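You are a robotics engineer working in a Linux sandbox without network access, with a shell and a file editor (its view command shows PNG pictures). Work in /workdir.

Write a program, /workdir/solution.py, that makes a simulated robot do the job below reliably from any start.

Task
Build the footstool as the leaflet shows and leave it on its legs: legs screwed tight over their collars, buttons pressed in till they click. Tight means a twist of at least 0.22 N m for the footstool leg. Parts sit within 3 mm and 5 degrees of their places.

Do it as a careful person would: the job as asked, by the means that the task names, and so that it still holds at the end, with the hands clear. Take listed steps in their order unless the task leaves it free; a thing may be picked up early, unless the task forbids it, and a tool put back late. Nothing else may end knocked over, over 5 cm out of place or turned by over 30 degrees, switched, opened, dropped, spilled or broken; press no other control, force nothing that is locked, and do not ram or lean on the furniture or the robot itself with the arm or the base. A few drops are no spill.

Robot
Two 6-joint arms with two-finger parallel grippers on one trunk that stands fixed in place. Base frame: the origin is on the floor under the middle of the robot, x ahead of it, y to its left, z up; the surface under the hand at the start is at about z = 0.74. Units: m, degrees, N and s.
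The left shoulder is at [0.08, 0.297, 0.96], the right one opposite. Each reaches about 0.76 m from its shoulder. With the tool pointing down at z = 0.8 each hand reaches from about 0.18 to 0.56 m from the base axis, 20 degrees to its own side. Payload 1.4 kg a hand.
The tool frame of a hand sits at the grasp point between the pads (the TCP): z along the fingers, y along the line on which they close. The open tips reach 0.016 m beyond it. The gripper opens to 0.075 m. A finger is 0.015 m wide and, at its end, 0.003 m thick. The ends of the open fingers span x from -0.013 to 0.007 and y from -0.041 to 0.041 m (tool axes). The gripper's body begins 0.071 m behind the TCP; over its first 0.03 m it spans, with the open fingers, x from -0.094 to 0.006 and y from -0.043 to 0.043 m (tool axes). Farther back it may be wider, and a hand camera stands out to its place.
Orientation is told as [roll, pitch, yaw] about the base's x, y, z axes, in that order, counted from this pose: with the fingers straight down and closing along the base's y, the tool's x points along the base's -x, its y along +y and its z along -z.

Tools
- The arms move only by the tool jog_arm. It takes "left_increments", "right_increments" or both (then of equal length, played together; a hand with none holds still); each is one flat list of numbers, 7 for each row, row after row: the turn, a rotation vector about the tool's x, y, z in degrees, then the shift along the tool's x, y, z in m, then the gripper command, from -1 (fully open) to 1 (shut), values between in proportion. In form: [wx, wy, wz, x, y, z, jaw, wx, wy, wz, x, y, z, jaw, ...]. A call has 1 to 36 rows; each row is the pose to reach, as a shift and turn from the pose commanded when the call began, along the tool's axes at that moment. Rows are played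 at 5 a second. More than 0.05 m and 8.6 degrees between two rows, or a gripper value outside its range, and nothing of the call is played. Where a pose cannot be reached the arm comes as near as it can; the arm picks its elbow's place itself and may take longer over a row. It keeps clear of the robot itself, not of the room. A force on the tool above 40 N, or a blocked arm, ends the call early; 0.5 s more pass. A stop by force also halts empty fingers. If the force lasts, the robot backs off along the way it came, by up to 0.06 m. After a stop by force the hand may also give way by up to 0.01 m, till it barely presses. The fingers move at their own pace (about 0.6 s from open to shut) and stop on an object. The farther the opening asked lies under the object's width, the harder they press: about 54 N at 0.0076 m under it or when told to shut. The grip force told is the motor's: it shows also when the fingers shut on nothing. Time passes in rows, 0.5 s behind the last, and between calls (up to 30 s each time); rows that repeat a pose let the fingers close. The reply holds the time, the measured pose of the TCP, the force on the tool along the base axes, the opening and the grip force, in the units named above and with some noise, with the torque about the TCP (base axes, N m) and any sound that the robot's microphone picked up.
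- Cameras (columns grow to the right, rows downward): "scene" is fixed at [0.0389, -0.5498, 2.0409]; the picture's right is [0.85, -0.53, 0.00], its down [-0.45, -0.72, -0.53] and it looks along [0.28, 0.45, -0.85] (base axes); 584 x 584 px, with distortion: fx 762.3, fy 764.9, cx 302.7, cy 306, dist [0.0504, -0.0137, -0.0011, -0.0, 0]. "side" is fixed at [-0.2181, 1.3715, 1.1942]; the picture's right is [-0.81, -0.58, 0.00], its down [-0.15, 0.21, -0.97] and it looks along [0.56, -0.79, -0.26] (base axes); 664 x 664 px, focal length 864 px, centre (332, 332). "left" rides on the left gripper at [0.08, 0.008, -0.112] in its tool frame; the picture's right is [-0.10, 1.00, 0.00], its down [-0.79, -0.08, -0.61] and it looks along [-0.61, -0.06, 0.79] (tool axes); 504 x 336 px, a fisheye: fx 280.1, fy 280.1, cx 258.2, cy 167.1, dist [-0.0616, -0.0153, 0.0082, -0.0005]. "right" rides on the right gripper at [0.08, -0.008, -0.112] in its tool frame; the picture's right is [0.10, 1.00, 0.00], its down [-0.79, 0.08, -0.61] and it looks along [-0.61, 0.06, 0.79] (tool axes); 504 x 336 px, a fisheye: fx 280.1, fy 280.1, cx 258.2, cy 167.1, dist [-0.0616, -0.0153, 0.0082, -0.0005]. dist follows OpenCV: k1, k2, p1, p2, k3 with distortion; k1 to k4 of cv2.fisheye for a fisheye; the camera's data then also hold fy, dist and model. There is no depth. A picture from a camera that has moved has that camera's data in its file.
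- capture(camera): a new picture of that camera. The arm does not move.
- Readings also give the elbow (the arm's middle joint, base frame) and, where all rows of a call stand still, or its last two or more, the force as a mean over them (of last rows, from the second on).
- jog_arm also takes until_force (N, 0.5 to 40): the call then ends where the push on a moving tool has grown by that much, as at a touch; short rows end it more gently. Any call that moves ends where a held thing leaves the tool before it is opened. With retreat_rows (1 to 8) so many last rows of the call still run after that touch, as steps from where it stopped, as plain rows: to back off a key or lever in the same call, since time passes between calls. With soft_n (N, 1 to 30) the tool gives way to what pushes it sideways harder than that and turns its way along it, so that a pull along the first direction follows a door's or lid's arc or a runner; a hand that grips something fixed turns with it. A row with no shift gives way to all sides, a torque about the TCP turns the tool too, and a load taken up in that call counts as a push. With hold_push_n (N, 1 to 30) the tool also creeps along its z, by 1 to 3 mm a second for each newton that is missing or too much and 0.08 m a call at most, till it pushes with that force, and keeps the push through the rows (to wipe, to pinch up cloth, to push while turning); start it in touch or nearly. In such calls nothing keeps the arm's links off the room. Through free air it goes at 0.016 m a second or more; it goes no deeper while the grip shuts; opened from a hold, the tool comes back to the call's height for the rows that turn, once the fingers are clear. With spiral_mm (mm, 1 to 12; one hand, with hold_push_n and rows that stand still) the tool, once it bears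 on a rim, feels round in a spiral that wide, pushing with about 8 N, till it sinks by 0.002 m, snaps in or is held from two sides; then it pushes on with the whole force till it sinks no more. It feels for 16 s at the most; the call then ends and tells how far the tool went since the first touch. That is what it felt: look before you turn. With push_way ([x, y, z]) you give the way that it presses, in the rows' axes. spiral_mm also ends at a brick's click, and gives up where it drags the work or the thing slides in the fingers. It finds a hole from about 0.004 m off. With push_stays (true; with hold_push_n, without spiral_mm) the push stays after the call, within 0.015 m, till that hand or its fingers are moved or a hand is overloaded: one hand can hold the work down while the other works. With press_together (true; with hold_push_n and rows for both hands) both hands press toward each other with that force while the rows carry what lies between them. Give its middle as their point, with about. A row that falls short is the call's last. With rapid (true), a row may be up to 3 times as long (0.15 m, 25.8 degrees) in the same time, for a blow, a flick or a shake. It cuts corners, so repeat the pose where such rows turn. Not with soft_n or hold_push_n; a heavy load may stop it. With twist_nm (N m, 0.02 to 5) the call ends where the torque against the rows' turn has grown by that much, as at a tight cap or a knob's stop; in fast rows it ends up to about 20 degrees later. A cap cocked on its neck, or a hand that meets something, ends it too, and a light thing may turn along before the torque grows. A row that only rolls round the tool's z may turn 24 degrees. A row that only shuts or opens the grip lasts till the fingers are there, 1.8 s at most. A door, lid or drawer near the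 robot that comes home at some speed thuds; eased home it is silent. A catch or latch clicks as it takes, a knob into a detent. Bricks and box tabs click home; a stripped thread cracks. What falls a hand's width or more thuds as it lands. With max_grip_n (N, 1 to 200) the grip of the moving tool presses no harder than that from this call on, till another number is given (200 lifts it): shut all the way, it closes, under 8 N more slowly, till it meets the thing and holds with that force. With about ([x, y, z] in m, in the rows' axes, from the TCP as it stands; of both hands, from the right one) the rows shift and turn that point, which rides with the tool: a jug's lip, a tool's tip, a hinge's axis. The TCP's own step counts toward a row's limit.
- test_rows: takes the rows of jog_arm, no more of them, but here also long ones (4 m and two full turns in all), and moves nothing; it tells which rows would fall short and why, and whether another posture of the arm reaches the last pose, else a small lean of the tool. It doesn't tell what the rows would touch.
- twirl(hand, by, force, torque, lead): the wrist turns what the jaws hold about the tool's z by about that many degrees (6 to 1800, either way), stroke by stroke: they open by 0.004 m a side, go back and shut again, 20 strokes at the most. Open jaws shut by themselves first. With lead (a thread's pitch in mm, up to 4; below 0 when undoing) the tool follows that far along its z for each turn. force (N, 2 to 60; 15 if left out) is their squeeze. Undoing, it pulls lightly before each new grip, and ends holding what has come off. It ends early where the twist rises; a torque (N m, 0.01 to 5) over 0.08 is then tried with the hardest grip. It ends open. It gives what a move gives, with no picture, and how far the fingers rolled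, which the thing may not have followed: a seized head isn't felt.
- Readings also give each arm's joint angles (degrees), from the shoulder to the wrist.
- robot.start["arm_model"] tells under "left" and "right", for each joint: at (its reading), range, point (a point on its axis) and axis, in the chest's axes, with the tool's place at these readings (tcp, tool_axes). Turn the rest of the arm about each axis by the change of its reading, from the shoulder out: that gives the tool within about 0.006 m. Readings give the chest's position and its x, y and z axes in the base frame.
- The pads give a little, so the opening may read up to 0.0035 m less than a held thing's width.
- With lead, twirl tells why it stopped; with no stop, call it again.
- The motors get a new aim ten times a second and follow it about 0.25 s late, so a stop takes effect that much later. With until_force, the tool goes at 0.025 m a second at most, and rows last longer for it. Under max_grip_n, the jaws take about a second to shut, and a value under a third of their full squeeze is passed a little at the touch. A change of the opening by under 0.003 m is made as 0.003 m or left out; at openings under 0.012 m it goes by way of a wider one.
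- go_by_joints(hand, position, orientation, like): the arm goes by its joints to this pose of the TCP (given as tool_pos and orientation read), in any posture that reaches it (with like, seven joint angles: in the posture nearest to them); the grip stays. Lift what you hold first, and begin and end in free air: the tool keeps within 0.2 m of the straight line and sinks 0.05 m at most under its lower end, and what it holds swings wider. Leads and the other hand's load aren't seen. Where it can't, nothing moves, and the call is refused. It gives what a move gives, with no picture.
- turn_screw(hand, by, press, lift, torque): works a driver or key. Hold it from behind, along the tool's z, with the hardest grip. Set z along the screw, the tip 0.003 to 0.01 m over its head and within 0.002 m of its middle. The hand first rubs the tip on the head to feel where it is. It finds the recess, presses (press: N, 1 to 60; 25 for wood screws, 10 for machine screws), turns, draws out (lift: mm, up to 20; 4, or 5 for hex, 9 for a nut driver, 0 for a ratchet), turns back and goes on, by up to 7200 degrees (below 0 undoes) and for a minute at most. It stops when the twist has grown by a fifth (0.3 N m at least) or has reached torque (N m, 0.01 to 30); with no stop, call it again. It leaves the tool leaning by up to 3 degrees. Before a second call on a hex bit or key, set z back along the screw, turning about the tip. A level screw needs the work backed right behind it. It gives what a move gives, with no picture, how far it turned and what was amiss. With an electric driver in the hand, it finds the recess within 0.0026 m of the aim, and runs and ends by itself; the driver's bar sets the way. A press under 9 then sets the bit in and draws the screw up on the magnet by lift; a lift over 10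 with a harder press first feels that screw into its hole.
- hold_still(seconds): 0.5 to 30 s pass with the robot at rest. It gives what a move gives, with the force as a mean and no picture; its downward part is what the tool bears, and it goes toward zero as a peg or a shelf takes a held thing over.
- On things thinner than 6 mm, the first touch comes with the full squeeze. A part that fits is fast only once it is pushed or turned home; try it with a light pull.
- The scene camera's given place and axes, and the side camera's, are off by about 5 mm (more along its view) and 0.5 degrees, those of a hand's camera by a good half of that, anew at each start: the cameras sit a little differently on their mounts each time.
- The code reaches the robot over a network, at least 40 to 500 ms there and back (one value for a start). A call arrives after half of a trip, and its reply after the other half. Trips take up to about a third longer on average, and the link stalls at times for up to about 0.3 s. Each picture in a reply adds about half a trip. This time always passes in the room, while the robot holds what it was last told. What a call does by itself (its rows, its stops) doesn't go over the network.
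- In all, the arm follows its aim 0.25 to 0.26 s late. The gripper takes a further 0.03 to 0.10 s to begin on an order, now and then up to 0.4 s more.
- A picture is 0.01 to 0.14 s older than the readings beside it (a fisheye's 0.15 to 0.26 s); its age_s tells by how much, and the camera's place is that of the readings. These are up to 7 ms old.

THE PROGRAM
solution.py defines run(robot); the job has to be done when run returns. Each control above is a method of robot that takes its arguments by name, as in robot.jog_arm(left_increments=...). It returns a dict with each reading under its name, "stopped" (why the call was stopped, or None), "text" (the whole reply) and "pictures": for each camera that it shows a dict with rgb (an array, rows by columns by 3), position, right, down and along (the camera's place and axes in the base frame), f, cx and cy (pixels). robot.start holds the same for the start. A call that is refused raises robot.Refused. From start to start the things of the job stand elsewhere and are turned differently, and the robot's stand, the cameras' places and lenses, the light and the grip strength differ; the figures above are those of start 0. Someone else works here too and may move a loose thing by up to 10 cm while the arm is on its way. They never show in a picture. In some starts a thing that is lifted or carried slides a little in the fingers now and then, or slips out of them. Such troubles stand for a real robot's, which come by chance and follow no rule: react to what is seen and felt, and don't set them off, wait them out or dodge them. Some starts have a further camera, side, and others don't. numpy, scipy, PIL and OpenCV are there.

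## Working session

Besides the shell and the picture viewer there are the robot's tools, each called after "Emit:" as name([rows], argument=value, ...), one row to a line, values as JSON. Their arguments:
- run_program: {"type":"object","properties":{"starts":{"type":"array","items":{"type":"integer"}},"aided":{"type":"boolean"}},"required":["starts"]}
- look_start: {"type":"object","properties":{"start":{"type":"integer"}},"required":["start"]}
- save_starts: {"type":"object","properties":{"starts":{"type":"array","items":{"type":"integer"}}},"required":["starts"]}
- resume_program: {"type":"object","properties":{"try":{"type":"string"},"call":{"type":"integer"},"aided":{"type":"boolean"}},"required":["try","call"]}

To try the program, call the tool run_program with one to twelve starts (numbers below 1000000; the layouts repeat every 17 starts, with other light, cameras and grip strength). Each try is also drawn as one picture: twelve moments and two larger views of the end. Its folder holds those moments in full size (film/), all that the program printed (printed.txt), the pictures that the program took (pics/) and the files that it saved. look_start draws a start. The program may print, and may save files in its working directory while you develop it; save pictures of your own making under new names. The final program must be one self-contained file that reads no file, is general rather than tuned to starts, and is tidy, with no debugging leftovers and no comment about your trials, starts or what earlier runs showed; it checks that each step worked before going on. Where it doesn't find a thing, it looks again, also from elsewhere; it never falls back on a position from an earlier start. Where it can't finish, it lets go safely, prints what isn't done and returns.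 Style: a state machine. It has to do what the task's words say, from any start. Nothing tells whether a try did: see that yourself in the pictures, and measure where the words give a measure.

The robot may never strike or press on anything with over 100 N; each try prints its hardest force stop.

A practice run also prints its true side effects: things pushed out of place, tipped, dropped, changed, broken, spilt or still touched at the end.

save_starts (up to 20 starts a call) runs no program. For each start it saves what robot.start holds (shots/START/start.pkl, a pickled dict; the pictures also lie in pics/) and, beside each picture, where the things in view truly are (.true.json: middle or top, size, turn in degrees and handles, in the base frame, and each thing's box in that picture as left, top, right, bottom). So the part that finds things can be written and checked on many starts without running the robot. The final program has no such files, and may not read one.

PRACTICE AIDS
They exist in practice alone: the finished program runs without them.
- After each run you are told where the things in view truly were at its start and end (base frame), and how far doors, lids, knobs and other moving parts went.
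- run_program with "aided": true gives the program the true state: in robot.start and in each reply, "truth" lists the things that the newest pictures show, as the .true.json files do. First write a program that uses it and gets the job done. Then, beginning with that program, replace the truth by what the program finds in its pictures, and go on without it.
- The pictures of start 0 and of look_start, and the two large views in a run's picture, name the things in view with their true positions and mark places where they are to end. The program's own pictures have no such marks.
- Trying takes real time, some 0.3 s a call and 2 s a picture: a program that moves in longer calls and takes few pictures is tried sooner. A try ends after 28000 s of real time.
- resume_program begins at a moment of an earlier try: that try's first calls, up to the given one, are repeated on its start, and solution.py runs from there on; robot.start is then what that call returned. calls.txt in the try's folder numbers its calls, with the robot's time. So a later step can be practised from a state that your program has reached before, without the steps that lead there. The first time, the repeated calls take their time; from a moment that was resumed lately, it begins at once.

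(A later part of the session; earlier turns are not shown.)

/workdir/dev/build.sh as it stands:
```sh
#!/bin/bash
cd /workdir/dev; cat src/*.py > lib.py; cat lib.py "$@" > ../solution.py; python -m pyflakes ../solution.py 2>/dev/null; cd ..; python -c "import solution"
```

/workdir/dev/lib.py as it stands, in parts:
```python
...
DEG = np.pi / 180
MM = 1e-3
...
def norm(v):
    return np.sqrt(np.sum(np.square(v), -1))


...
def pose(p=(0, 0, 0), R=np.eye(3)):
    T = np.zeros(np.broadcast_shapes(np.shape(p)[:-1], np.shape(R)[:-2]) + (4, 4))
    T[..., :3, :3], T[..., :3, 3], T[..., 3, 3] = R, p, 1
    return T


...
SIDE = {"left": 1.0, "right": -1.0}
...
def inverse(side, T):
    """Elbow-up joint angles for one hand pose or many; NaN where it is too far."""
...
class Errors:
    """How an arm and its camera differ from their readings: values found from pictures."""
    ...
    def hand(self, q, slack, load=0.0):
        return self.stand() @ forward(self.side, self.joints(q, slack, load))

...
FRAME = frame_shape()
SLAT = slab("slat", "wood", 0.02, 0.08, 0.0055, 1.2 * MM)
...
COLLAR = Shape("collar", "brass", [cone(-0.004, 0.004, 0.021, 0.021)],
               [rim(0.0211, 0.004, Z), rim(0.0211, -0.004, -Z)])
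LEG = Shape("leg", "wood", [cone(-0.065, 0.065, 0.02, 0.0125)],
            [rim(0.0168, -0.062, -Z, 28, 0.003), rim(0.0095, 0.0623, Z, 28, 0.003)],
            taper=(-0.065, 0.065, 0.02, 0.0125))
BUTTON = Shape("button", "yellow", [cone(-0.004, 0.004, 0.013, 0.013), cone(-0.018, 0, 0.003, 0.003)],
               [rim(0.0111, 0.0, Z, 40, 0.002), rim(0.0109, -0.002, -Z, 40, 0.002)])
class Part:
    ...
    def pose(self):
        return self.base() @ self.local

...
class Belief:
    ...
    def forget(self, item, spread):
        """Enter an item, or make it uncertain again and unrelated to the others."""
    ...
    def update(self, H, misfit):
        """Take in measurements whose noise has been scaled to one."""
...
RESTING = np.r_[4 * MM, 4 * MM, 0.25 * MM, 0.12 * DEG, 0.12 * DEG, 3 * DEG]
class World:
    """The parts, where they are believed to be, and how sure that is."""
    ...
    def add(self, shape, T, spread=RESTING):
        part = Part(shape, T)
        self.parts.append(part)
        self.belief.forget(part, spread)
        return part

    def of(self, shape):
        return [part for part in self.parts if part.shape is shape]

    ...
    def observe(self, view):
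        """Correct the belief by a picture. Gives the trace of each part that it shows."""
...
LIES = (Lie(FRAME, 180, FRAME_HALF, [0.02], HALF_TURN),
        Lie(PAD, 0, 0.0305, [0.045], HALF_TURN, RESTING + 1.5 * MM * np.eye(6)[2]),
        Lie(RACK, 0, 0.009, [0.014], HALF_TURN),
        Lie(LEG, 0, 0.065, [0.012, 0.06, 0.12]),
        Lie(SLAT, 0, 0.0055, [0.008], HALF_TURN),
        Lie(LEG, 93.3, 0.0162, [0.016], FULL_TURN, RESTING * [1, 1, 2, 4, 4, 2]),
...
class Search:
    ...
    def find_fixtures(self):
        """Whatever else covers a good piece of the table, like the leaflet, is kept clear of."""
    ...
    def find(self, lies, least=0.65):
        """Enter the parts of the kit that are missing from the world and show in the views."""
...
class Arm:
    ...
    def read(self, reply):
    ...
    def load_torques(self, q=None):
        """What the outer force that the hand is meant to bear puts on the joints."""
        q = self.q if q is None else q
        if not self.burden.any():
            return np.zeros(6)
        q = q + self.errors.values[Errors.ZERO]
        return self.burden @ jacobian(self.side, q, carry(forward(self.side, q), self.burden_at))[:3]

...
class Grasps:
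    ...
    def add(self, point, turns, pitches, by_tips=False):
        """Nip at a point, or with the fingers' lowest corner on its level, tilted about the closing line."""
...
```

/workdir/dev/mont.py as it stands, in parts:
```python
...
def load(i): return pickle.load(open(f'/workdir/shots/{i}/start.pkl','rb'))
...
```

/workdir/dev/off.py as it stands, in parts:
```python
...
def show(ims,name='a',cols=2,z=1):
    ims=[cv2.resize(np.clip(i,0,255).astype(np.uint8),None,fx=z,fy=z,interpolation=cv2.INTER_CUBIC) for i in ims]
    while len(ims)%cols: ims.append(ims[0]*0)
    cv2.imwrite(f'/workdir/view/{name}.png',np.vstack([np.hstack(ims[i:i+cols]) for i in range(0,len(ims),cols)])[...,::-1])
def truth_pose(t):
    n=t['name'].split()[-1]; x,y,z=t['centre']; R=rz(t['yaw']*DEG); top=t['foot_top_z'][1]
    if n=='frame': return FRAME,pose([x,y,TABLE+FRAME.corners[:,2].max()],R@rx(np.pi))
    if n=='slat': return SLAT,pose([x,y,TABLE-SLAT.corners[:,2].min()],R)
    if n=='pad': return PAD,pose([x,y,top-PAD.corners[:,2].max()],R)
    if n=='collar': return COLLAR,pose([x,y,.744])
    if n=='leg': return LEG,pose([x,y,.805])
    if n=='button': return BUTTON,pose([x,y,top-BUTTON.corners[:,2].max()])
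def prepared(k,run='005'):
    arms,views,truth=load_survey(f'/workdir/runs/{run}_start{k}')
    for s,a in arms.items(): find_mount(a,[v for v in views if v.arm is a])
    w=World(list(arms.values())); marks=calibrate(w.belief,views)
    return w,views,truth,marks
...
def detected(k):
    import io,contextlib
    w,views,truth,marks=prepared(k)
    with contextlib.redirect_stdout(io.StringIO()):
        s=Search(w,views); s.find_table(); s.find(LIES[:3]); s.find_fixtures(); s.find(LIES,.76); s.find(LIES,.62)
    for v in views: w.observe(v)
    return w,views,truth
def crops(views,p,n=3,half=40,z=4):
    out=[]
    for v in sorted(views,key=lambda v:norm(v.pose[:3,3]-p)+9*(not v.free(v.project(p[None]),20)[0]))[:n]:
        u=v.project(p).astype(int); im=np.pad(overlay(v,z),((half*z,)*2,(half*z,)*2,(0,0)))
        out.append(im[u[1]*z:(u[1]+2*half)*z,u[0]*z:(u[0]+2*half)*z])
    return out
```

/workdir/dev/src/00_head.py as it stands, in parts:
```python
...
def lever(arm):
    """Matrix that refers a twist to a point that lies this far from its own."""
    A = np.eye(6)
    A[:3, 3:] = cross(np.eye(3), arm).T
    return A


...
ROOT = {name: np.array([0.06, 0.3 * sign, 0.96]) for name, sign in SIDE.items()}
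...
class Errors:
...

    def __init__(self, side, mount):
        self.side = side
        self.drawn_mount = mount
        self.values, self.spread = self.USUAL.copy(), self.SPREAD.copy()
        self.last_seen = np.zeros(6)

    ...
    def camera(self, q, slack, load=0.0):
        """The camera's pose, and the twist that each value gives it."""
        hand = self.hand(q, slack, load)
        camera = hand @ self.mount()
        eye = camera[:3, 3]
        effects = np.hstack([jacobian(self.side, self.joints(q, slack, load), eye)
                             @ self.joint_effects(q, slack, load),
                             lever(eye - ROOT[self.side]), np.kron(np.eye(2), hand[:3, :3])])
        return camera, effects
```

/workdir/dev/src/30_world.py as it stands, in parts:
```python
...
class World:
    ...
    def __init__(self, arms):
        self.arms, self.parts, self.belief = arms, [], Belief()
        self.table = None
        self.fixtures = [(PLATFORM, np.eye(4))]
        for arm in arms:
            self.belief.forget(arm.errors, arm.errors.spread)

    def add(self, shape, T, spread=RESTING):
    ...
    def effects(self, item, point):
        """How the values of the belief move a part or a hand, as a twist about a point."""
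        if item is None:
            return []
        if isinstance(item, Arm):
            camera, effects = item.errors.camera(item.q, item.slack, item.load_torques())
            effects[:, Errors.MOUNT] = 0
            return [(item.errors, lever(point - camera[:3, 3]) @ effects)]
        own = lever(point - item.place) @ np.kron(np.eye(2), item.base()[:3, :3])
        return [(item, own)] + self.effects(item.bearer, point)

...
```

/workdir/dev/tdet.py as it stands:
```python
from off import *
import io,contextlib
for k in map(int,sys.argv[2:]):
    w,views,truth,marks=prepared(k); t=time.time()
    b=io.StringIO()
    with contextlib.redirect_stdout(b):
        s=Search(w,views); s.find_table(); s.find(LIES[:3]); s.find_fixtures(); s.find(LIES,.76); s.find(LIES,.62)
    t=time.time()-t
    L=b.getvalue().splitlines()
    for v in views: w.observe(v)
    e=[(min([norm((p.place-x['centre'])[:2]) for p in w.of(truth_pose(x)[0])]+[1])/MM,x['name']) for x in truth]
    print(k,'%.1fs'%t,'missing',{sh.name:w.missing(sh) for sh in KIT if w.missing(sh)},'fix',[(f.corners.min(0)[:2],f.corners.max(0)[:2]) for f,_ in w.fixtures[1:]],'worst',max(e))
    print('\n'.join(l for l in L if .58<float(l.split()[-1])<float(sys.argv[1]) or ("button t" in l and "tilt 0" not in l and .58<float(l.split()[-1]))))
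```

```bash
cd /workdir && cat >> dev/off.py <<'E'
def gauge(A,B):
    A,B=np.array(A)[:,:2]@[1,1j],np.array(B)[:,:2]@[1,1j]; a,b=A-A.mean(),B-B.mean(); k=(a*b.conj()).sum()/(abs(b)**2).sum(); r=abs(a-k*b)/MM
    return 'shift %5.1f %5.1f rot %5.2f scale %5.2f%% rms %.1f max %.1f'%((A-B).mean().real/MM,(A-B).mean().imag/MM,np.angle(k)/DEG,100*(abs(k)-1),np.sqrt((r**2).mean()),r.max())
def compare(w,truth):
    A=[];B=[]
    for x in truth:
        c=[p.place for p in w.of(truth_pose(x)[0]) if norm((p.place-x['centre'])[:2])<.03]
        if c: A.append(min(c,key=lambda p:norm((p-x['centre'])[:2]))); B.append(x['centre'])
    return gauge(A,B)
E
cat > dev/tmp.py <<'E'
from off import *
for k in map(int,sys.argv[1:]):
    w,views,truth=detected(k)
    print(k,compare(w,truth),[v.paired for v in views])
    for sh in (BUTTON,COLLAR,LEG,SLAT,FRAME):
        print('   ',sh.name[:4],'%.2f'%np.mean([t.swell for v in views for p,t in v.traces.items() if p.shape is sh and t.ok]),end='')
    print()
    for a in w.arms: print('    ',a.errors.values[:6]/DEG,a.errors.values[30:36]/np.repeat([MM,DEG],3))
E
python dev/tmp.py 0 2 3 6 7 8 >/tmp/a & python dev/tmp.py 10 11 12 13 14 16 >/tmp/b; wait; cat /tmp/a /tmp/b; cat dev/t_survey.py | head -30
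```

```text
0 shift   1.0  -2.7 rot -0.02 scale  0.27% rms 0.7 max 1.7 [0, 9, 6, 9, 9, 8, 5, 7, 13, 14, 9, 9, 0, 3, 0, 6]
    butt 0.01    coll 0.04    leg 0.03    slat -0.19    fram 0.08
     [-0.21  0.16  0.58 -2.73  0.29  1.14] [-7.09  0.54  2.73 -0.4  -0.99 -0.  ]
     [-0.47  0.25  0.32  0.86  1.8   1.2 ] [ 6.13 -3.52  1.07 -0.08 -1.27 -0.01]
2 shift  11.4  -2.5 rot  0.24 scale  0.33% rms 0.9 max 1.8 [0, 12, 9, 5, 4, 3, 3, 7, 15, 12, 8, 11, 0, 9, 3, 9]
    butt 0.02    coll 0.07    leg 0.12    slat 0.03    fram 0.14
     [-0.53  0.25 -0.16 -3.09  1.81  1.56] [-4.31 -1.51 -1.28 -0.54 -0.99 -0.01]
     [ 0.49  0.27 -0.12 -2.95 -1.25  1.6 ] [-0.57 -2.83  2.7   0.24 -1.1   0.01]
3 shift   2.2  -2.8 rot -0.19 scale  0.47% rms 0.7 max 1.2 [0, 0, 0, 0, 0, 0, 0, 0, 4, 0, 0, 12, 9, 16, 11, 12]
    butt -0.02    coll 0.11    leg 0.03    slat 0.02    fram 0.01
     [-0.85 -0.46  0.13  0.36  2.39 -0.08] [ 4.61 -1.67 -4.04 -0.46 -0.74 -0.01]
     [-0.06  1.23 -0.68  0.62 -0.78  1.21] [-0.3   0.72  1.35  0.   -0.94 -0.  ]
6 shift   8.6   2.8 rot  0.63 scale  0.25% rms 0.7 max 1.0 [0, 7, 8, 3, 6, 5, 0, 8, 10, 3, 0, 12, 7, 13, 9, 11]
    butt 0.05    coll 0.04    leg 0.11    slat -0.10    fram 0.09
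     [ 0.68 -0.55  0.97 -2.38  0.11 -4.9 ] [-2.56 -3.37 -1.63 -0.36 -0.79  0.01]
     [ 0.61  0.38 -0.93  0.32 -0.77  0.19] [ 5.52  1.92 -2.52 -0.15 -0.52  0.01]
7 shift  -2.1  -0.8 rot -0.20 scale  0.21% rms 0.6 max 1.5 [0, 10, 10, 0, 3, 0, 6, 6, 15, 7, 4, 11, 0, 6, 4, 9]
    butt -0.03    coll 0.07    leg 0.10    slat -0.07    fram 0.09
     [-0.66 -0.14 -0.46 -3.52  2.45 -0.22] [-18.16  -1.85  -1.46  -0.4   -0.6   -0.01]
     [-0.36  0.83 -0.28  4.86  0.5   0.31] [15.5  -0.39 -2.86  0.07 -1.1  -0.01]
8 shift   7.7  -5.3 rot  0.72 scale  0.47% rms 0.5 max 0.8 [0, 3, 14, 0, 0, 4, 4, 0, 16, 0, 3, 12, 4, 10, 10, 17]
    butt 0.01    coll 0.03    leg 0.10    slat -0.04    fram 0.04
     [ 0.49  0.71 -0.96  6.59  2.09  0.53] [ 25.81 -12.29 -10.05  -0.15  -1.36   0.01]
     [ 0.61  0.87 -1.34 -2.47 -0.89  1.35] [-8.44 -6.74 -0.57 -0.08 -0.86  0.01]
10 shift  -1.7  -3.5 rot -0.16 scale  0.17% rms 1.1 max 3.3 [0, 11, 11, 0, 6, 0, 4, 4, 14, 0, 0, 12, 3, 9, 0, 11]
    butt 0.08    coll 0.04    leg 0.14    slat -0.07    fram 0.11
     [ 0.08  0.27  0.38 -0.83 -1.01  0.73] [-2.03  0.65  0.01 -0.3  -0.82  0.  ]
     [-0.51  0.83 -0.84  1.77  0.65 -1.  ] [ 0.09 -2.58 -1.36 -0.06 -0.97 -0.01]
11 shift   2.0  -4.1 rot -0.46 scale  0.24% rms 0.6 max 1.3 [0, 14, 4, 0, 8, 3, 7, 8, 13, 8, 0, 14, 0, 15, 5, 15]
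    butt -0.03    coll 0.05    leg 0.05    slat 0.02    fram 0.02
     [-0.21  0.14 -0.2  -3.04 -0.22  1.92] [-8.67  0.99 -1.45 -0.36 -0.93 -0.  ]
     [-1.4   0.6  -0.26  2.25  3.14  2.73] [ 6.94 -3.09 -1.76 -0.08 -1.21 -0.02]
12 shift  -6.0   1.4 rot  0.07 scale  0.42% rms 0.9 max 2.8 [0, 9, 15, 0, 0, 0, 0, 0, 14, 3, 7, 13, 3, 9, 9, 15]
    butt -0.04    coll 0.05    leg 0.06    slat -0.07    fram 0.04
     [ 0.06 -0.39 -0.09  0.99 -0.21  0.07] [-1.61  2.93 -0.42 -0.05 -0.27  0.  ]
     [ 0.04  0.65 -0.68  2.57  0.12 -1.59] [ 0.98 -1.03 -1.7   0.12 -0.8   0.  ]
13 shift   1.5  -3.2 rot  0.13 scale  0.18% rms 0.5 max 0.8 [0, 7, 4, 0, 3, 0, 4, 4, 10, 3, 3, 14, 5, 17, 11, 15]
    butt -0.01    coll 0.06    leg 0.08    slat 0.01    fram 0.02
     [ 0.15 -0.56  0.78 -0.44  0.24 -1.12] [ 2.   -3.48 -2.29 -0.4  -0.77  0.  ]
     [-0.3   1.16 -0.47 -0.97  0.9   2.62] [-4.49 -1.23  2.26 -0.28 -1.16 -0.  ]
14 shift   2.8  -3.7 rot -0.07 scale  0.29% rms 0.6 max 1.4 [0, 7, 10, 0, 3, 0, 0, 0, 17, 3, 0, 13, 6, 14, 11, 13]
    butt -0.01    coll 0.04    leg 0.08    slat -0.05    fram 0.06
     [-0.38 -0.25  0.01 -2.08  0.45  2.09] [-3.68  0.27 -0.11 -0.17 -0.74 -0.01]
     [ 0.08  0.95 -0.46  0.31 -1.19  2.09] [ 1.48  0.1   0.45  0.1  -1.05  0.  ]
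16 shift  -0.2  -9.4 rot -0.59 scale  0.30% rms 0.7 max 1.1 [0, 12, 10, 6, 10, 3, 5, 7, 16, 11, 5, 13, 0, 10, 4, 9]
    butt 0.03    coll 0.05    leg 0.10    slat -0.13    fram 0.04
     [-0.51  0.29 -0.15 -2.22 -0.76  1.83] [-8.62  0.15 -1.4  -0.31 -0.8  -0.01]
     [-0.41  0.69 -0.26  2.92 -1.1  -0.57] [ 6.66 -3.52  0.41  0.06 -0.68 -0.01]

SURVEY = {
    "left": [(0.32, 0.08, 0.97, 0, 0, -25), (0.40, 0.00, 0.95, 8, 0, -85), (0.52, 0.10, 0.95, -8, -25, -35),
             (0.41, 0.36, 0.98, 12, 8, -95), (0.25, 0.33, 0.98, -5, 8, -5), (0.43, 0.16, 0.96, -14, 5, 70),
             (0.40, 0.46, 0.98, -8, -5, 85), (0.28, 0.58, 0.98, 12, 0, 10)],
    "right": [(0.32, -0.12, 0.97, 0, 0, 15), (0.42, -0.02, 0.95, -10, -5, 80), (0.52, -0.16, 0.95, 8, -25, 15),
              (0.42, -0.10, 0.96, 14, 5, -65), (0.40, -0.33, 0.97, 6, -3, -90), (0.25, -0.35, 0.98, 5, 8, 0),
              (0.42, -0.45, 0.96, -12, 5, 75), (0.50, -0.27, 0.95, -22, 0, 90)]}
PARK=np.array([70,-10,22,-20,0,0])*DEG
def placed(x,y,z,r,p,w): return pose([x,y,z],rz(w*DEG)@ry(p*DEG)@rx(r*DEG))
import pickle
class Rec:
    def __init__(s,r): s.r=r; s.log=[('start',{},r.start)]; s.start=r.start; s.Refused=r.Refused
    def __getattr__(s,n):
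        def f(**k):
            x=getattr(s.r,n)(**k); s.log.append((n,k,x)); return x
        return f
def run(robot):
    np.set_printoptions(precision=2,suppress=True,linewidth=170)
    robot=Rec(robot)
    arms={s:Arm(robot,s) for s in SIDE}
    views=[]
    park=lambda a:a.swing(PARK*[SIDE[a.side],1,1,1,1,1])
    park(arms['right'])
    for s,a in arms.items():
        for P in SURVEY[s]:
            a.swing(inverse(s,placed(*P)),rest=3); views.append(a.look())
        if s=='left': park(a)
    for v in views: v.side=v.arm.side; v.arm=None; v.rgb=v.rgb.astype(np.uint8)
    pickle.dump(([v.__dict__ for v in views],{s:a.errors.drawn_mount for s,a in arms.items()},robot.start),open('survey.pkl','wb'))
```

```bash
cd /workdir && cat > dev/tmp.py <<'E'
from off import *
out=[]
for k in map(int,sys.argv[2:]):
    w,views,truth,marks=prepared(k)
    for it in range(3):
        for a in w.arms:
            i=w.belief.index[a.errors]
        w=World(w.arms)
        if it==0:
            w.belief.P*=.3
        for t in truth:
            sh,T=truth_pose(t)
            if sh is not BUTTON: w.add(sh,T,RESTING*[.1,.1,1,1,1,.15])
        for v in views[8:]+views[:8]: w.observe(v)
    for a in w.arms:
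        print(k,a.side[0],a.errors.values[:6]/DEG,a.errors.values[30:36]/np.repeat([MM,DEG],3),[sum(t.ok for t in v.traces.values()) for v in views if v.arm is a])
        out.append((a.side,a.errors.values))
pickle.dump(out,open(sys.argv[1],'wb'))
E
python dev/tmp.py /tmp/a.pkl 0 2 3 6 7 8 >/tmp/a & python dev/tmp.py /tmp/b.pkl 10 11 12 13 14 16 >/tmp/b; wait; cat /tmp/a /tmp/b
```

```text
0 l [-0.18  0.51 -0.28 -2.06  0.33  1.17] [-8.28  1.65 -0.79 -0.19 -1.14 -0.  ] [7, 5, 6, 6, 6, 9, 4, 5]
0 r [-0.53  0.57  0.01  1.41  1.87  1.23] [ 5.5   0.26 -4.22  0.01 -1.5  -0.01] [6, 7, 7, 5, 0, 1, 0, 6]
2 l [-0.67  0.63 -0.08 -2.65  1.79  1.51] [-15.48   1.03  -3.65  -0.36  -1.14  -0.01] [7, 6, 6, 6, 5, 5, 4, 5]
2 r [ 0.22  0.47 -0.35 -2.57 -1.05  1.64] [-12.44   2.22  -2.46   0.16  -1.3    0.  ] [8, 6, 6, 5, 0, 2, 2, 5]
3 l [-0.73 -0.1   0.6   0.17  2.46  0.04] [ 1.28 -1.7  -3.34 -0.45 -0.85 -0.01] [4, 7, 5, 2, 4, 4, 1, 2]
3 r [ 0.24  0.1  -0.74  1.11 -0.81  1.12] [ 1.75  1.88 -4.38  0.07 -0.81  0.  ] [8, 5, 5, 6, 5, 4, 7, 7]
6 l [ 0.09 -0.39  1.44 -2.65  0.1  -4.92] [-5.96 -3.62  0.92 -0.17 -0.75  0.  ] [9, 7, 5, 2, 4, 4, 1, 2]
6 r [ 0.07 -0.7  -1.09  0.5  -0.77  0.14] [-1.22  2.69 -5.37 -0.03 -0.15  0.  ] [6, 5, 5, 8, 2, 7, 7, 8]
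7 l [-0.52  0.25  0.21 -3.73  2.43 -0.12] [-17.93  -2.91  -0.83  -0.26  -0.82  -0.01] [5, 7, 8, 5, 4, 4, 1, 3]
7 r [-0.12  0.62 -0.28  5.4   0.56  0.3 ] [19.59 -1.22 -8.73  0.01 -1.31 -0.  ] [7, 5, 8, 7, 3, 4, 4, 9]
8 l [-0.36  0.55 -2.56  8.42  1.98  0.62] [ 27.12  -3.43 -16.71   0.25  -1.18  -0.01] [5, 7, 6, 5, 4, 4, 1, 3]
8 r [ 0.04  0.15 -1.15 -2.31 -0.83  1.26] [-13.57   3.21  -3.82  -0.03  -0.7    0.  ] [9, 4, 7, 7, 4, 6, 5, 8]
10 l [ 0.21  0.37  0.4  -0.96 -0.96  0.79] [-1.29  2.19  0.96 -0.16 -0.81  0.  ] [7, 8, 7, 5, 5, 4, 1, 3]
10 r [-0.34  0.28 -1.17  2.52  0.72 -0.96] [ 4.21 -0.11 -7.99  0.02 -1.05 -0.01] [7, 5, 3, 4, 1, 5, 2, 5]
11 l [ 0.25  0.39 -0.4  -2.76 -0.18  1.96] [-13.65   1.07  -2.68  -0.25  -1.04   0.  ] [7, 8, 6, 4, 5, 5, 1, 2]
11 r [-0.87  0.27 -0.24  2.6   3.2   2.69] [ 8.73 -1.75 -6.51 -0.03 -1.3  -0.01] [9, 7, 5, 8, 2, 6, 4, 9]
12 l [-0.02 -0.13  0.44  1.11 -0.17  0.17] [ 5.55  1.25 -2.01 -0.13 -0.32 -0.  ] [10, 7, 7, 5, 6, 4, 1, 3]
12 r [ 0.05 -0.14 -0.49  2.73  0.24 -1.63] [ 9.69 -1.21 -5.36 -0.11 -0.65  0.  ] [10, 8, 5, 8, 1, 6, 2, 8]
13 l [ 0.02 -0.63  0.9  -0.58  0.26 -1.08] [ 1.08 -0.5  -1.78 -0.29 -0.89  0.  ] [8, 9, 5, 3, 5, 3, 1, 2]
13 r [-0.37  0.69 -0.61 -0.88  0.96  2.6 ] [-5.13  1.99 -0.71 -0.14 -1.1  -0.01] [11, 6, 4, 6, 3, 7, 7, 8]
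14 l [-0.29  0.17 -0.08 -2.12  0.47  2.15] [-7.7   2.49 -0.29 -0.14 -0.89 -0.  ] [8, 3, 4, 3, 5, 3, 1, 2]
14 r [ 0.19  0.22 -0.17  0.74 -1.18  2.04] [ 1.34  3.5  -4.46  0.05 -1.06  0.  ] [7, 5, 6, 7, 4, 4, 4, 8]
16 l [ 0.11  0.53 -0.   -2.05 -0.79  1.77] [-11.57   3.16  -1.53   0.01  -0.9    0.  ] [7, 6, 8, 4, 5, 8, 2, 3]
16 r [ 0.19  0.29 -0.75  3.87 -1.06 -0.57] [12.17  2.15 -7.6   0.09 -0.76  0.  ] [8, 9, 8, 7, 1, 3, 1, 9]
```

```bash
cd /workdir && cat > dev/tmp.py <<'E'
from off import *
D=pickle.load(open('/tmp/a.pkl','rb'))+pickle.load(open('/tmp/b.pkl','rb'))
V=np.array([v for s,v in D]); print((V.mean(0)[:30]/DEG).reshape(5,6)); print((V.std(0)[:30]/DEG).reshape(5,6))
for z in (.78,.9):
  for x in (.25,.35,.45):
    for y in (.05,.25,.45):
        E=[]
        for s,v in D:
            e=Errors(s,np.eye(4)); e.values=v.copy(); e.values[Errors.STRAY]=0; T=pose([x,y*SIDE[s],z]); q=inverse(s,T)
            E.append((e.hand(q,np.zeros(6))[:3,3]-T[:3,3])*[1,SIDE[s],1]/MM)
        print(x,y,z,np.mean(E,0),np.std(E,0))
E
python dev/tmp.py
```

```text
[[-0.14  0.21 -0.27  0.22  0.4   0.58]
 [ 0.    0.05 -0.01  0.46  0.79  0.  ]
 [-0.13 -0.06 -0.04 -0.02 -0.04 -0.08]
 [ 0.    0.   -0.    0.12  0.29  0.  ]
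 [-0.01  0.    0.    0.   -0.01 -0.04]]
[[0.33 0.38 0.78 2.9  1.26 1.62]
 [0.   0.01 0.08 0.14 0.05 0.  ]
 [0.02 0.02 0.04 0.03 0.03 0.03]
 [0.   0.   0.   0.05 0.05 0.  ]
 [0.02 0.01 0.01 0.03 0.03 0.06]]
0.25 0.05 0.78 [ 2.17  0.21 -2.34] [4.18 7.92 1.48]
0.25 0.25 0.78 [ 2.28 -0.07 -1.09] [2.36 2.25 0.91]
0.25 0.45 0.78 [ 1.73 -0.36 -1.8 ] [2.98 5.91 0.85]
0.35 0.05 0.78 [ 1.61  0.43 -1.93] [2.81 6.64 1.13]
0.35 0.25 0.78 [ 1.7  -0.05 -0.75] [1.84 1.61 0.72]
0.35 0.45 0.78 [ 1.33 -0.55 -1.46] [1.93 4.49 0.72]
0.45 0.05 0.78 [ 0.84  0.66 -2.01] [1.7  5.77 0.99]
0.45 0.25 0.78 [ 1.02 -0.06 -0.84] [1.16 1.4  0.69]
0.45 0.45 0.78 [ 0.74 -0.74 -1.57] [1.09 3.56 0.86]
0.25 0.05 0.9 [ 0.78 -0.22 -1.88] [3.63 7.99 1.22]
0.25 0.25 0.9 [ 0.81  0.02 -0.51] [1.1  2.26 0.68]
0.25 0.45 0.9 [ 0.3   0.18 -1.26] [2.2  6.32 0.91]
0.35 0.05 0.9 [ 0.48 -0.   -1.62] [2.25 6.62 0.97]
0.35 0.25 0.9 [ 0.56  0.02 -0.29] [0.87 1.56 0.51]
0.35 0.45 0.9 [ 0.2   0.02 -1.05] [1.22 4.8  0.76]
0.45 0.05 0.9 [-0.18  0.32 -2.03] [1.46 5.69 1.  ]
0.45 0.25 0.9 [ 0.14  0.01 -0.57] [0.48 1.26 0.62]
0.45 0.45 0.9 [-0.16 -0.18 -1.36] [0.74 3.82 0.88]
```

```bash
cd /workdir && python - <<'E'
p='dev/src/00_head.py'; s=open(p).read()
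a=s.index('    USUAL = '); b=s.index('    def __init__(self, side, mount)')
s=s[:a]+'''    USUAL = np.r_[np.zeros(6), 0, 0.05, 0, 0.5, 0.78, 0, -0.12, -0.06, -0.04, -0.03, -0.05, -0.09,
                  0, 0, 0, 0.12, 0.27, 0, np.zeros(6), 0, 0, 0, 0, -0.8, 0, np.zeros(6)] * DEG
    SPREAD = np.r_[np.r_[0.5, 0.6, 1.1, 3.2, 2.2, 2.5, 0.001, 0.05, 0.1, 0.25, 0.2, 0.001, [0.05] * 6,
                         0.001, 0.04, 0.001, 0.1, 0.12, 0.001,
                         0.06, 0.06, 0.06, 0.1, 0.12, 0.15] * DEG,
                   [30 * MM] * 3, np.r_[0.25, 0.45, 0.1] * DEG,
                   [2.5 * MM] * 3, [0.3 * DEG] * 3]

'''+s[b:]
s=s.replace('''                             lever(eye - ROOT[self.side]), np.kron(np.eye(2), hand[:3, :3])])
        return camera, effects
''','''                             lever(eye - ROOT[self.side]), np.kron(np.eye(2), hand[:3, :3])])
        return camera, effects

    def hand_effects(self, point, *posture):
        """The twist about a point that each value gives the hand."""
        camera, effects = self.camera(*posture)
        effects[:, self.MOUNT] = 0
        return lever(point - camera[:3, 3]) @ effects
''')
open(p,'w').write(s)
p='dev/src/30_world.py'; s=open(p).read()
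s=s.replace('''            camera, effects = item.errors.camera(item.q, item.slack, item.load_torques())
            effects[:, Errors.MOUNT] = 0
            return [(item.errors, lever(point - camera[:3, 3]) @ effects)]
''','''            return [(item.errors, item.errors.hand_effects(point, item.q, item.slack, item.load_torques()))]
''')
s=s.replace('''        for arm in arms:
            self.belief.forget(arm.errors, arm.errors.spread)
''','''
    def enter(self, errors):
        """Start an arm's estimate: amid its room, the fingertips lie near where they are read."""
        self.belief.forget(errors, errors.spread)
        middle = np.array([0.42, 0.26 * SIDE[errors.side], 0.88])
        posture = inverse(errors.side, pose(middle)), np.zeros(6)
        H = self.belief.effects([(errors, errors.hand_effects(middle, *posture)[:3])])
        self.belief.update(H / (2 * MM), (middle - errors.hand(*posture)[:3, 3]) / (2 * MM))
''')
open(p,'w').write(s)
p='dev/off.py'; s=open(p).read()
s=s.replace("w=World(list(arms.values())); marks","w=World(list(arms.values())); [w.enter(a.errors) for a in w.arms]; views=views[8:]+views[:8]; marks")
s=s.replace("s.find(LIES[:3]); s.find_fixtures()","s.find(LIES[:3],.6); [w.observe(v) for v in views]; s.find(LIES[:5],.7); s.find_fixtures()")
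open(p,'w').write(s)
E
sed -i 's/s.find(LIES\[:3\]); s.find_fixtures()/s.find(LIES[:3],.6); [w.observe(v) for v in views]; s.find(LIES[:5],.7); s.find_fixtures()/; s/,.worst.,max(e))/,compare(w,truth),[v.paired for v in views])/' dev/tdet.py
dev/build.sh && (python dev/tdet.py .8 0 2 3 6 7 8 > /tmp/a & python dev/tdet.py .8 10 11 12 13 14 16 > /tmp/b; wait; cat /tmp/a /tmp/b)
```

```text
0 8.0s missing {} fix [(array([0.66, 0.72]), array([0.71, 0.78])), (array([0.71, 0.12]), array([0.92, 0.58]))] shift   0.0   0.4 rot  0.23 scale  0.30% rms 0.7 max 1.9 [0, 8, 9, 8, 0, 3, 0, 6, 16, 11, 7, 10, 9, 8, 6, 7]
  find button tilt 0 [487.74  36.97 758.17] merit 0.54 match 0.66
  find button tilt 46 [488.53  42.23 753.68] merit 0.31 match 0.65
  find button tilt 8 [485.73  34.21 766.82] merit 0.55 match 0.84
2 8.0s missing {} fix [(array([0.75, 0.17]), array([0.96, 0.62]))] shift   0.7   0.1 rot  0.26 scale  0.39% rms 0.9 max 2.1 [0, 10, 7, 10, 0, 9, 3, 9, 16, 14, 9, 6, 4, 3, 3, 7]
  find collar tilt 0 [ 479.26 -204.1   744.09] merit 0.72 match 0.79
  find button tilt 5 [ 489.32 -192.97  768.08] merit 0.66 match 0.93
3 8.9s missing {'button': 1} fix [(array([ 0.65, -0.17]), array([0.89, 0.27]))] shift   1.2  -1.5 rot  0.26 scale  0.52% rms 0.8 max 1.6 [0, 0, 0, 9, 9, 16, 11, 12, 7, 9, 3, 0, 0, 0, 0, 0]
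  find button tilt 0 [ 433.24 -348.49  758.07] merit 0.57 match 0.70
6 6.8s missing {} fix [(array([ 0.67, -0.21]), array([0.89, 0.21]))] shift   1.0  -1.7 rot  0.18 scale  0.33% rms 0.8 max 1.6 [0, 0, 0, 6, 7, 13, 9, 10, 11, 10, 9, 3, 6, 5, 0, 8]
  find button tilt 0 [ 363.97 -156.09  758.14] merit 0.52 match 0.76
7 7.7s missing {} fix [(array([ 0.71, -0.06]), array([0.93, 0.37]))] shift   1.1   1.2 rot  0.28 scale  0.33% rms 0.7 max 1.5 [0, 7, 3, 10, 0, 6, 3, 9, 13, 13, 11, 3, 4, 0, 6, 6]
  find button tilt 0 [503.3   20.8  758.12] merit 0.60 match 0.77
  find button tilt 0 [ 497.65 -115.11  758.08] merit 0.57 match 0.60
  find collar tilt 0 [ 493.89 -192.67  744.06] merit 0.70 match 0.78
  find button tilt 46 [493.36 -98.63 753.32] merit 0.25 match 0.61
  find button tilt 5 [ 478.2  -196.77  766.88] merit 0.62 match 0.90
  find button tilt 6 [ 494.46 -108.3   767.39] merit 0.37 match 0.82
8 8.2s missing {} fix [(array([ 0.75, -0.11]), array([0.97, 0.31]))] shift   0.9  -3.5 rot  0.16 scale  0.38% rms 0.6 max 1.0 [0, 0, 0, 11, 4, 10, 9, 16, 5, 15, 17, 4, 0, 4, 4, 0]
  find button tilt 46 [ 560.18 -185.16  754.84] merit 0.50 match 0.67
  find button tilt 47 [ 503.99 -352.56  754.22] merit 0.40 match 0.63
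  find button tilt 46 [896.07 325.16 753.48] merit 0.22 match 0.67
  find button tilt 8 [ 555.5  -185.54  766.81] merit 0.82 match 0.93
  find button tilt 9 [ 499.42 -348.09  768.07] merit 0.74 match 0.83
10 10.2s missing {'leg': 1} fix [(array([ 0.71, -0.03]), array([0.93, 0.4 ]))] shift  -0.1  -0.2 rot  0.08 scale  0.21% rms 1.1 max 3.3 [0, 0, 0, 10, 3, 9, 0, 11, 13, 14, 11, 0, 6, 0, 4, 4]
  find leg tilt 0 [ 524.91 -193.33  805.05] merit 0.38 match 0.70
  find leg tilt 0 [670.52 -79.63 805.05] merit 0.35 match 0.65
  find leg tilt 0 [ 711.32 -229.14  805.11] merit 0.33 match 0.73
  find leg tilt 0 [670.52 -79.63 805.05] merit 0.35 match 0.65
  find button tilt 44 [432.51 -90.77 753.3 ] merit 0.55 match 0.89
  find leg tilt 0 [670.52 -79.63 805.05] merit 0.35 match 0.65
11 7.8s missing {} fix [(array([0.56, 0.1 ]), array([0.83, 0.6 ]))] shift   0.6   0.2 rot  0.23 scale  0.31% rms 0.7 max 1.6 [0, 6, 0, 11, 0, 15, 5, 15, 17, 15, 4, 3, 9, 3, 7, 9]
  find button tilt 0 [ 450.54 -123.66  758.11] merit 0.62 match 0.73
  find button tilt 0 [ 449.96 -123.41  758.14] merit 0.29 match 0.72
  find collar tilt 0 [ 435.93 -122.31  743.92] merit 0.72 match 0.79
  find button tilt 46 [ 451.06 -124.28  754.25] merit 0.29 match 0.60
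  find button tilt 4 [ 448.08 -122.01  765.27] merit 0.63 match 0.90
12 8.6s missing {'button': 1} fix [(array([0.69, 0.02]), array([0.93, 0.47]))] shift   1.2  -0.2 rot  0.15 scale  0.45% rms 0.5 max 1.0 [0, 0, 3, 13, 3, 9, 9, 15, 9, 18, 15, 0, 0, 3, 0, 0]
  find button tilt 0 [511.05  21.49 757.97] merit 0.55 match 0.71
13 6.9s missing {} fix [(array([ 0.61, -0.15]), array([0.83, 0.27]))] shift   0.5  -1.9 rot  0.14 scale  0.25% rms 0.6 max 1.1 [0, 0, 3, 9, 5, 16, 11, 15, 13, 9, 5, 0, 3, 0, 4, 4]
  find button tilt 44 [ 462.85 -312.36  753.52] merit 0.69 match 0.90
14 6.0s missing {} fix [(array([ 0.7 , -0.19]), array([0.93, 0.24])), (array([0.77, 0.45]), array([0.83, 0.65]))] shift  -0.4  -0.4 rot  0.05 scale  0.35% rms 0.8 max 1.8 [0, 3, 0, 10, 6, 14, 11, 13, 11, 14, 11, 0, 4, 0, 0, 0]

16 7.1s missing {} fix [(array([ 0.68, -0.01]), array([0.93, 0.42]))] shift   1.1   0.1 rot  0.06 scale  0.35% rms 0.7 max 1.4 [0, 9, 4, 13, 0, 10, 4, 9, 15, 15, 11, 6, 10, 3, 5, 7]
  find button tilt 0 [308.15  10.14 757.95] merit 0.60 match 0.62
  find button tilt 44 [306.93   8.   752.98] merit 0.64 match 0.91
```

```bash
cd /workdir && cat > dev/tmp.py <<'E'
from off import *
w,views,truth=detected(10)
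ims=[]
for p in ([.72,-.17,.8],[.52,-.19,.8]): ims+=crops(views,np.array(p),3,90,2)
show(ims,cols=3)
E
python dev/tmp.py
```

```text
(no output)
```

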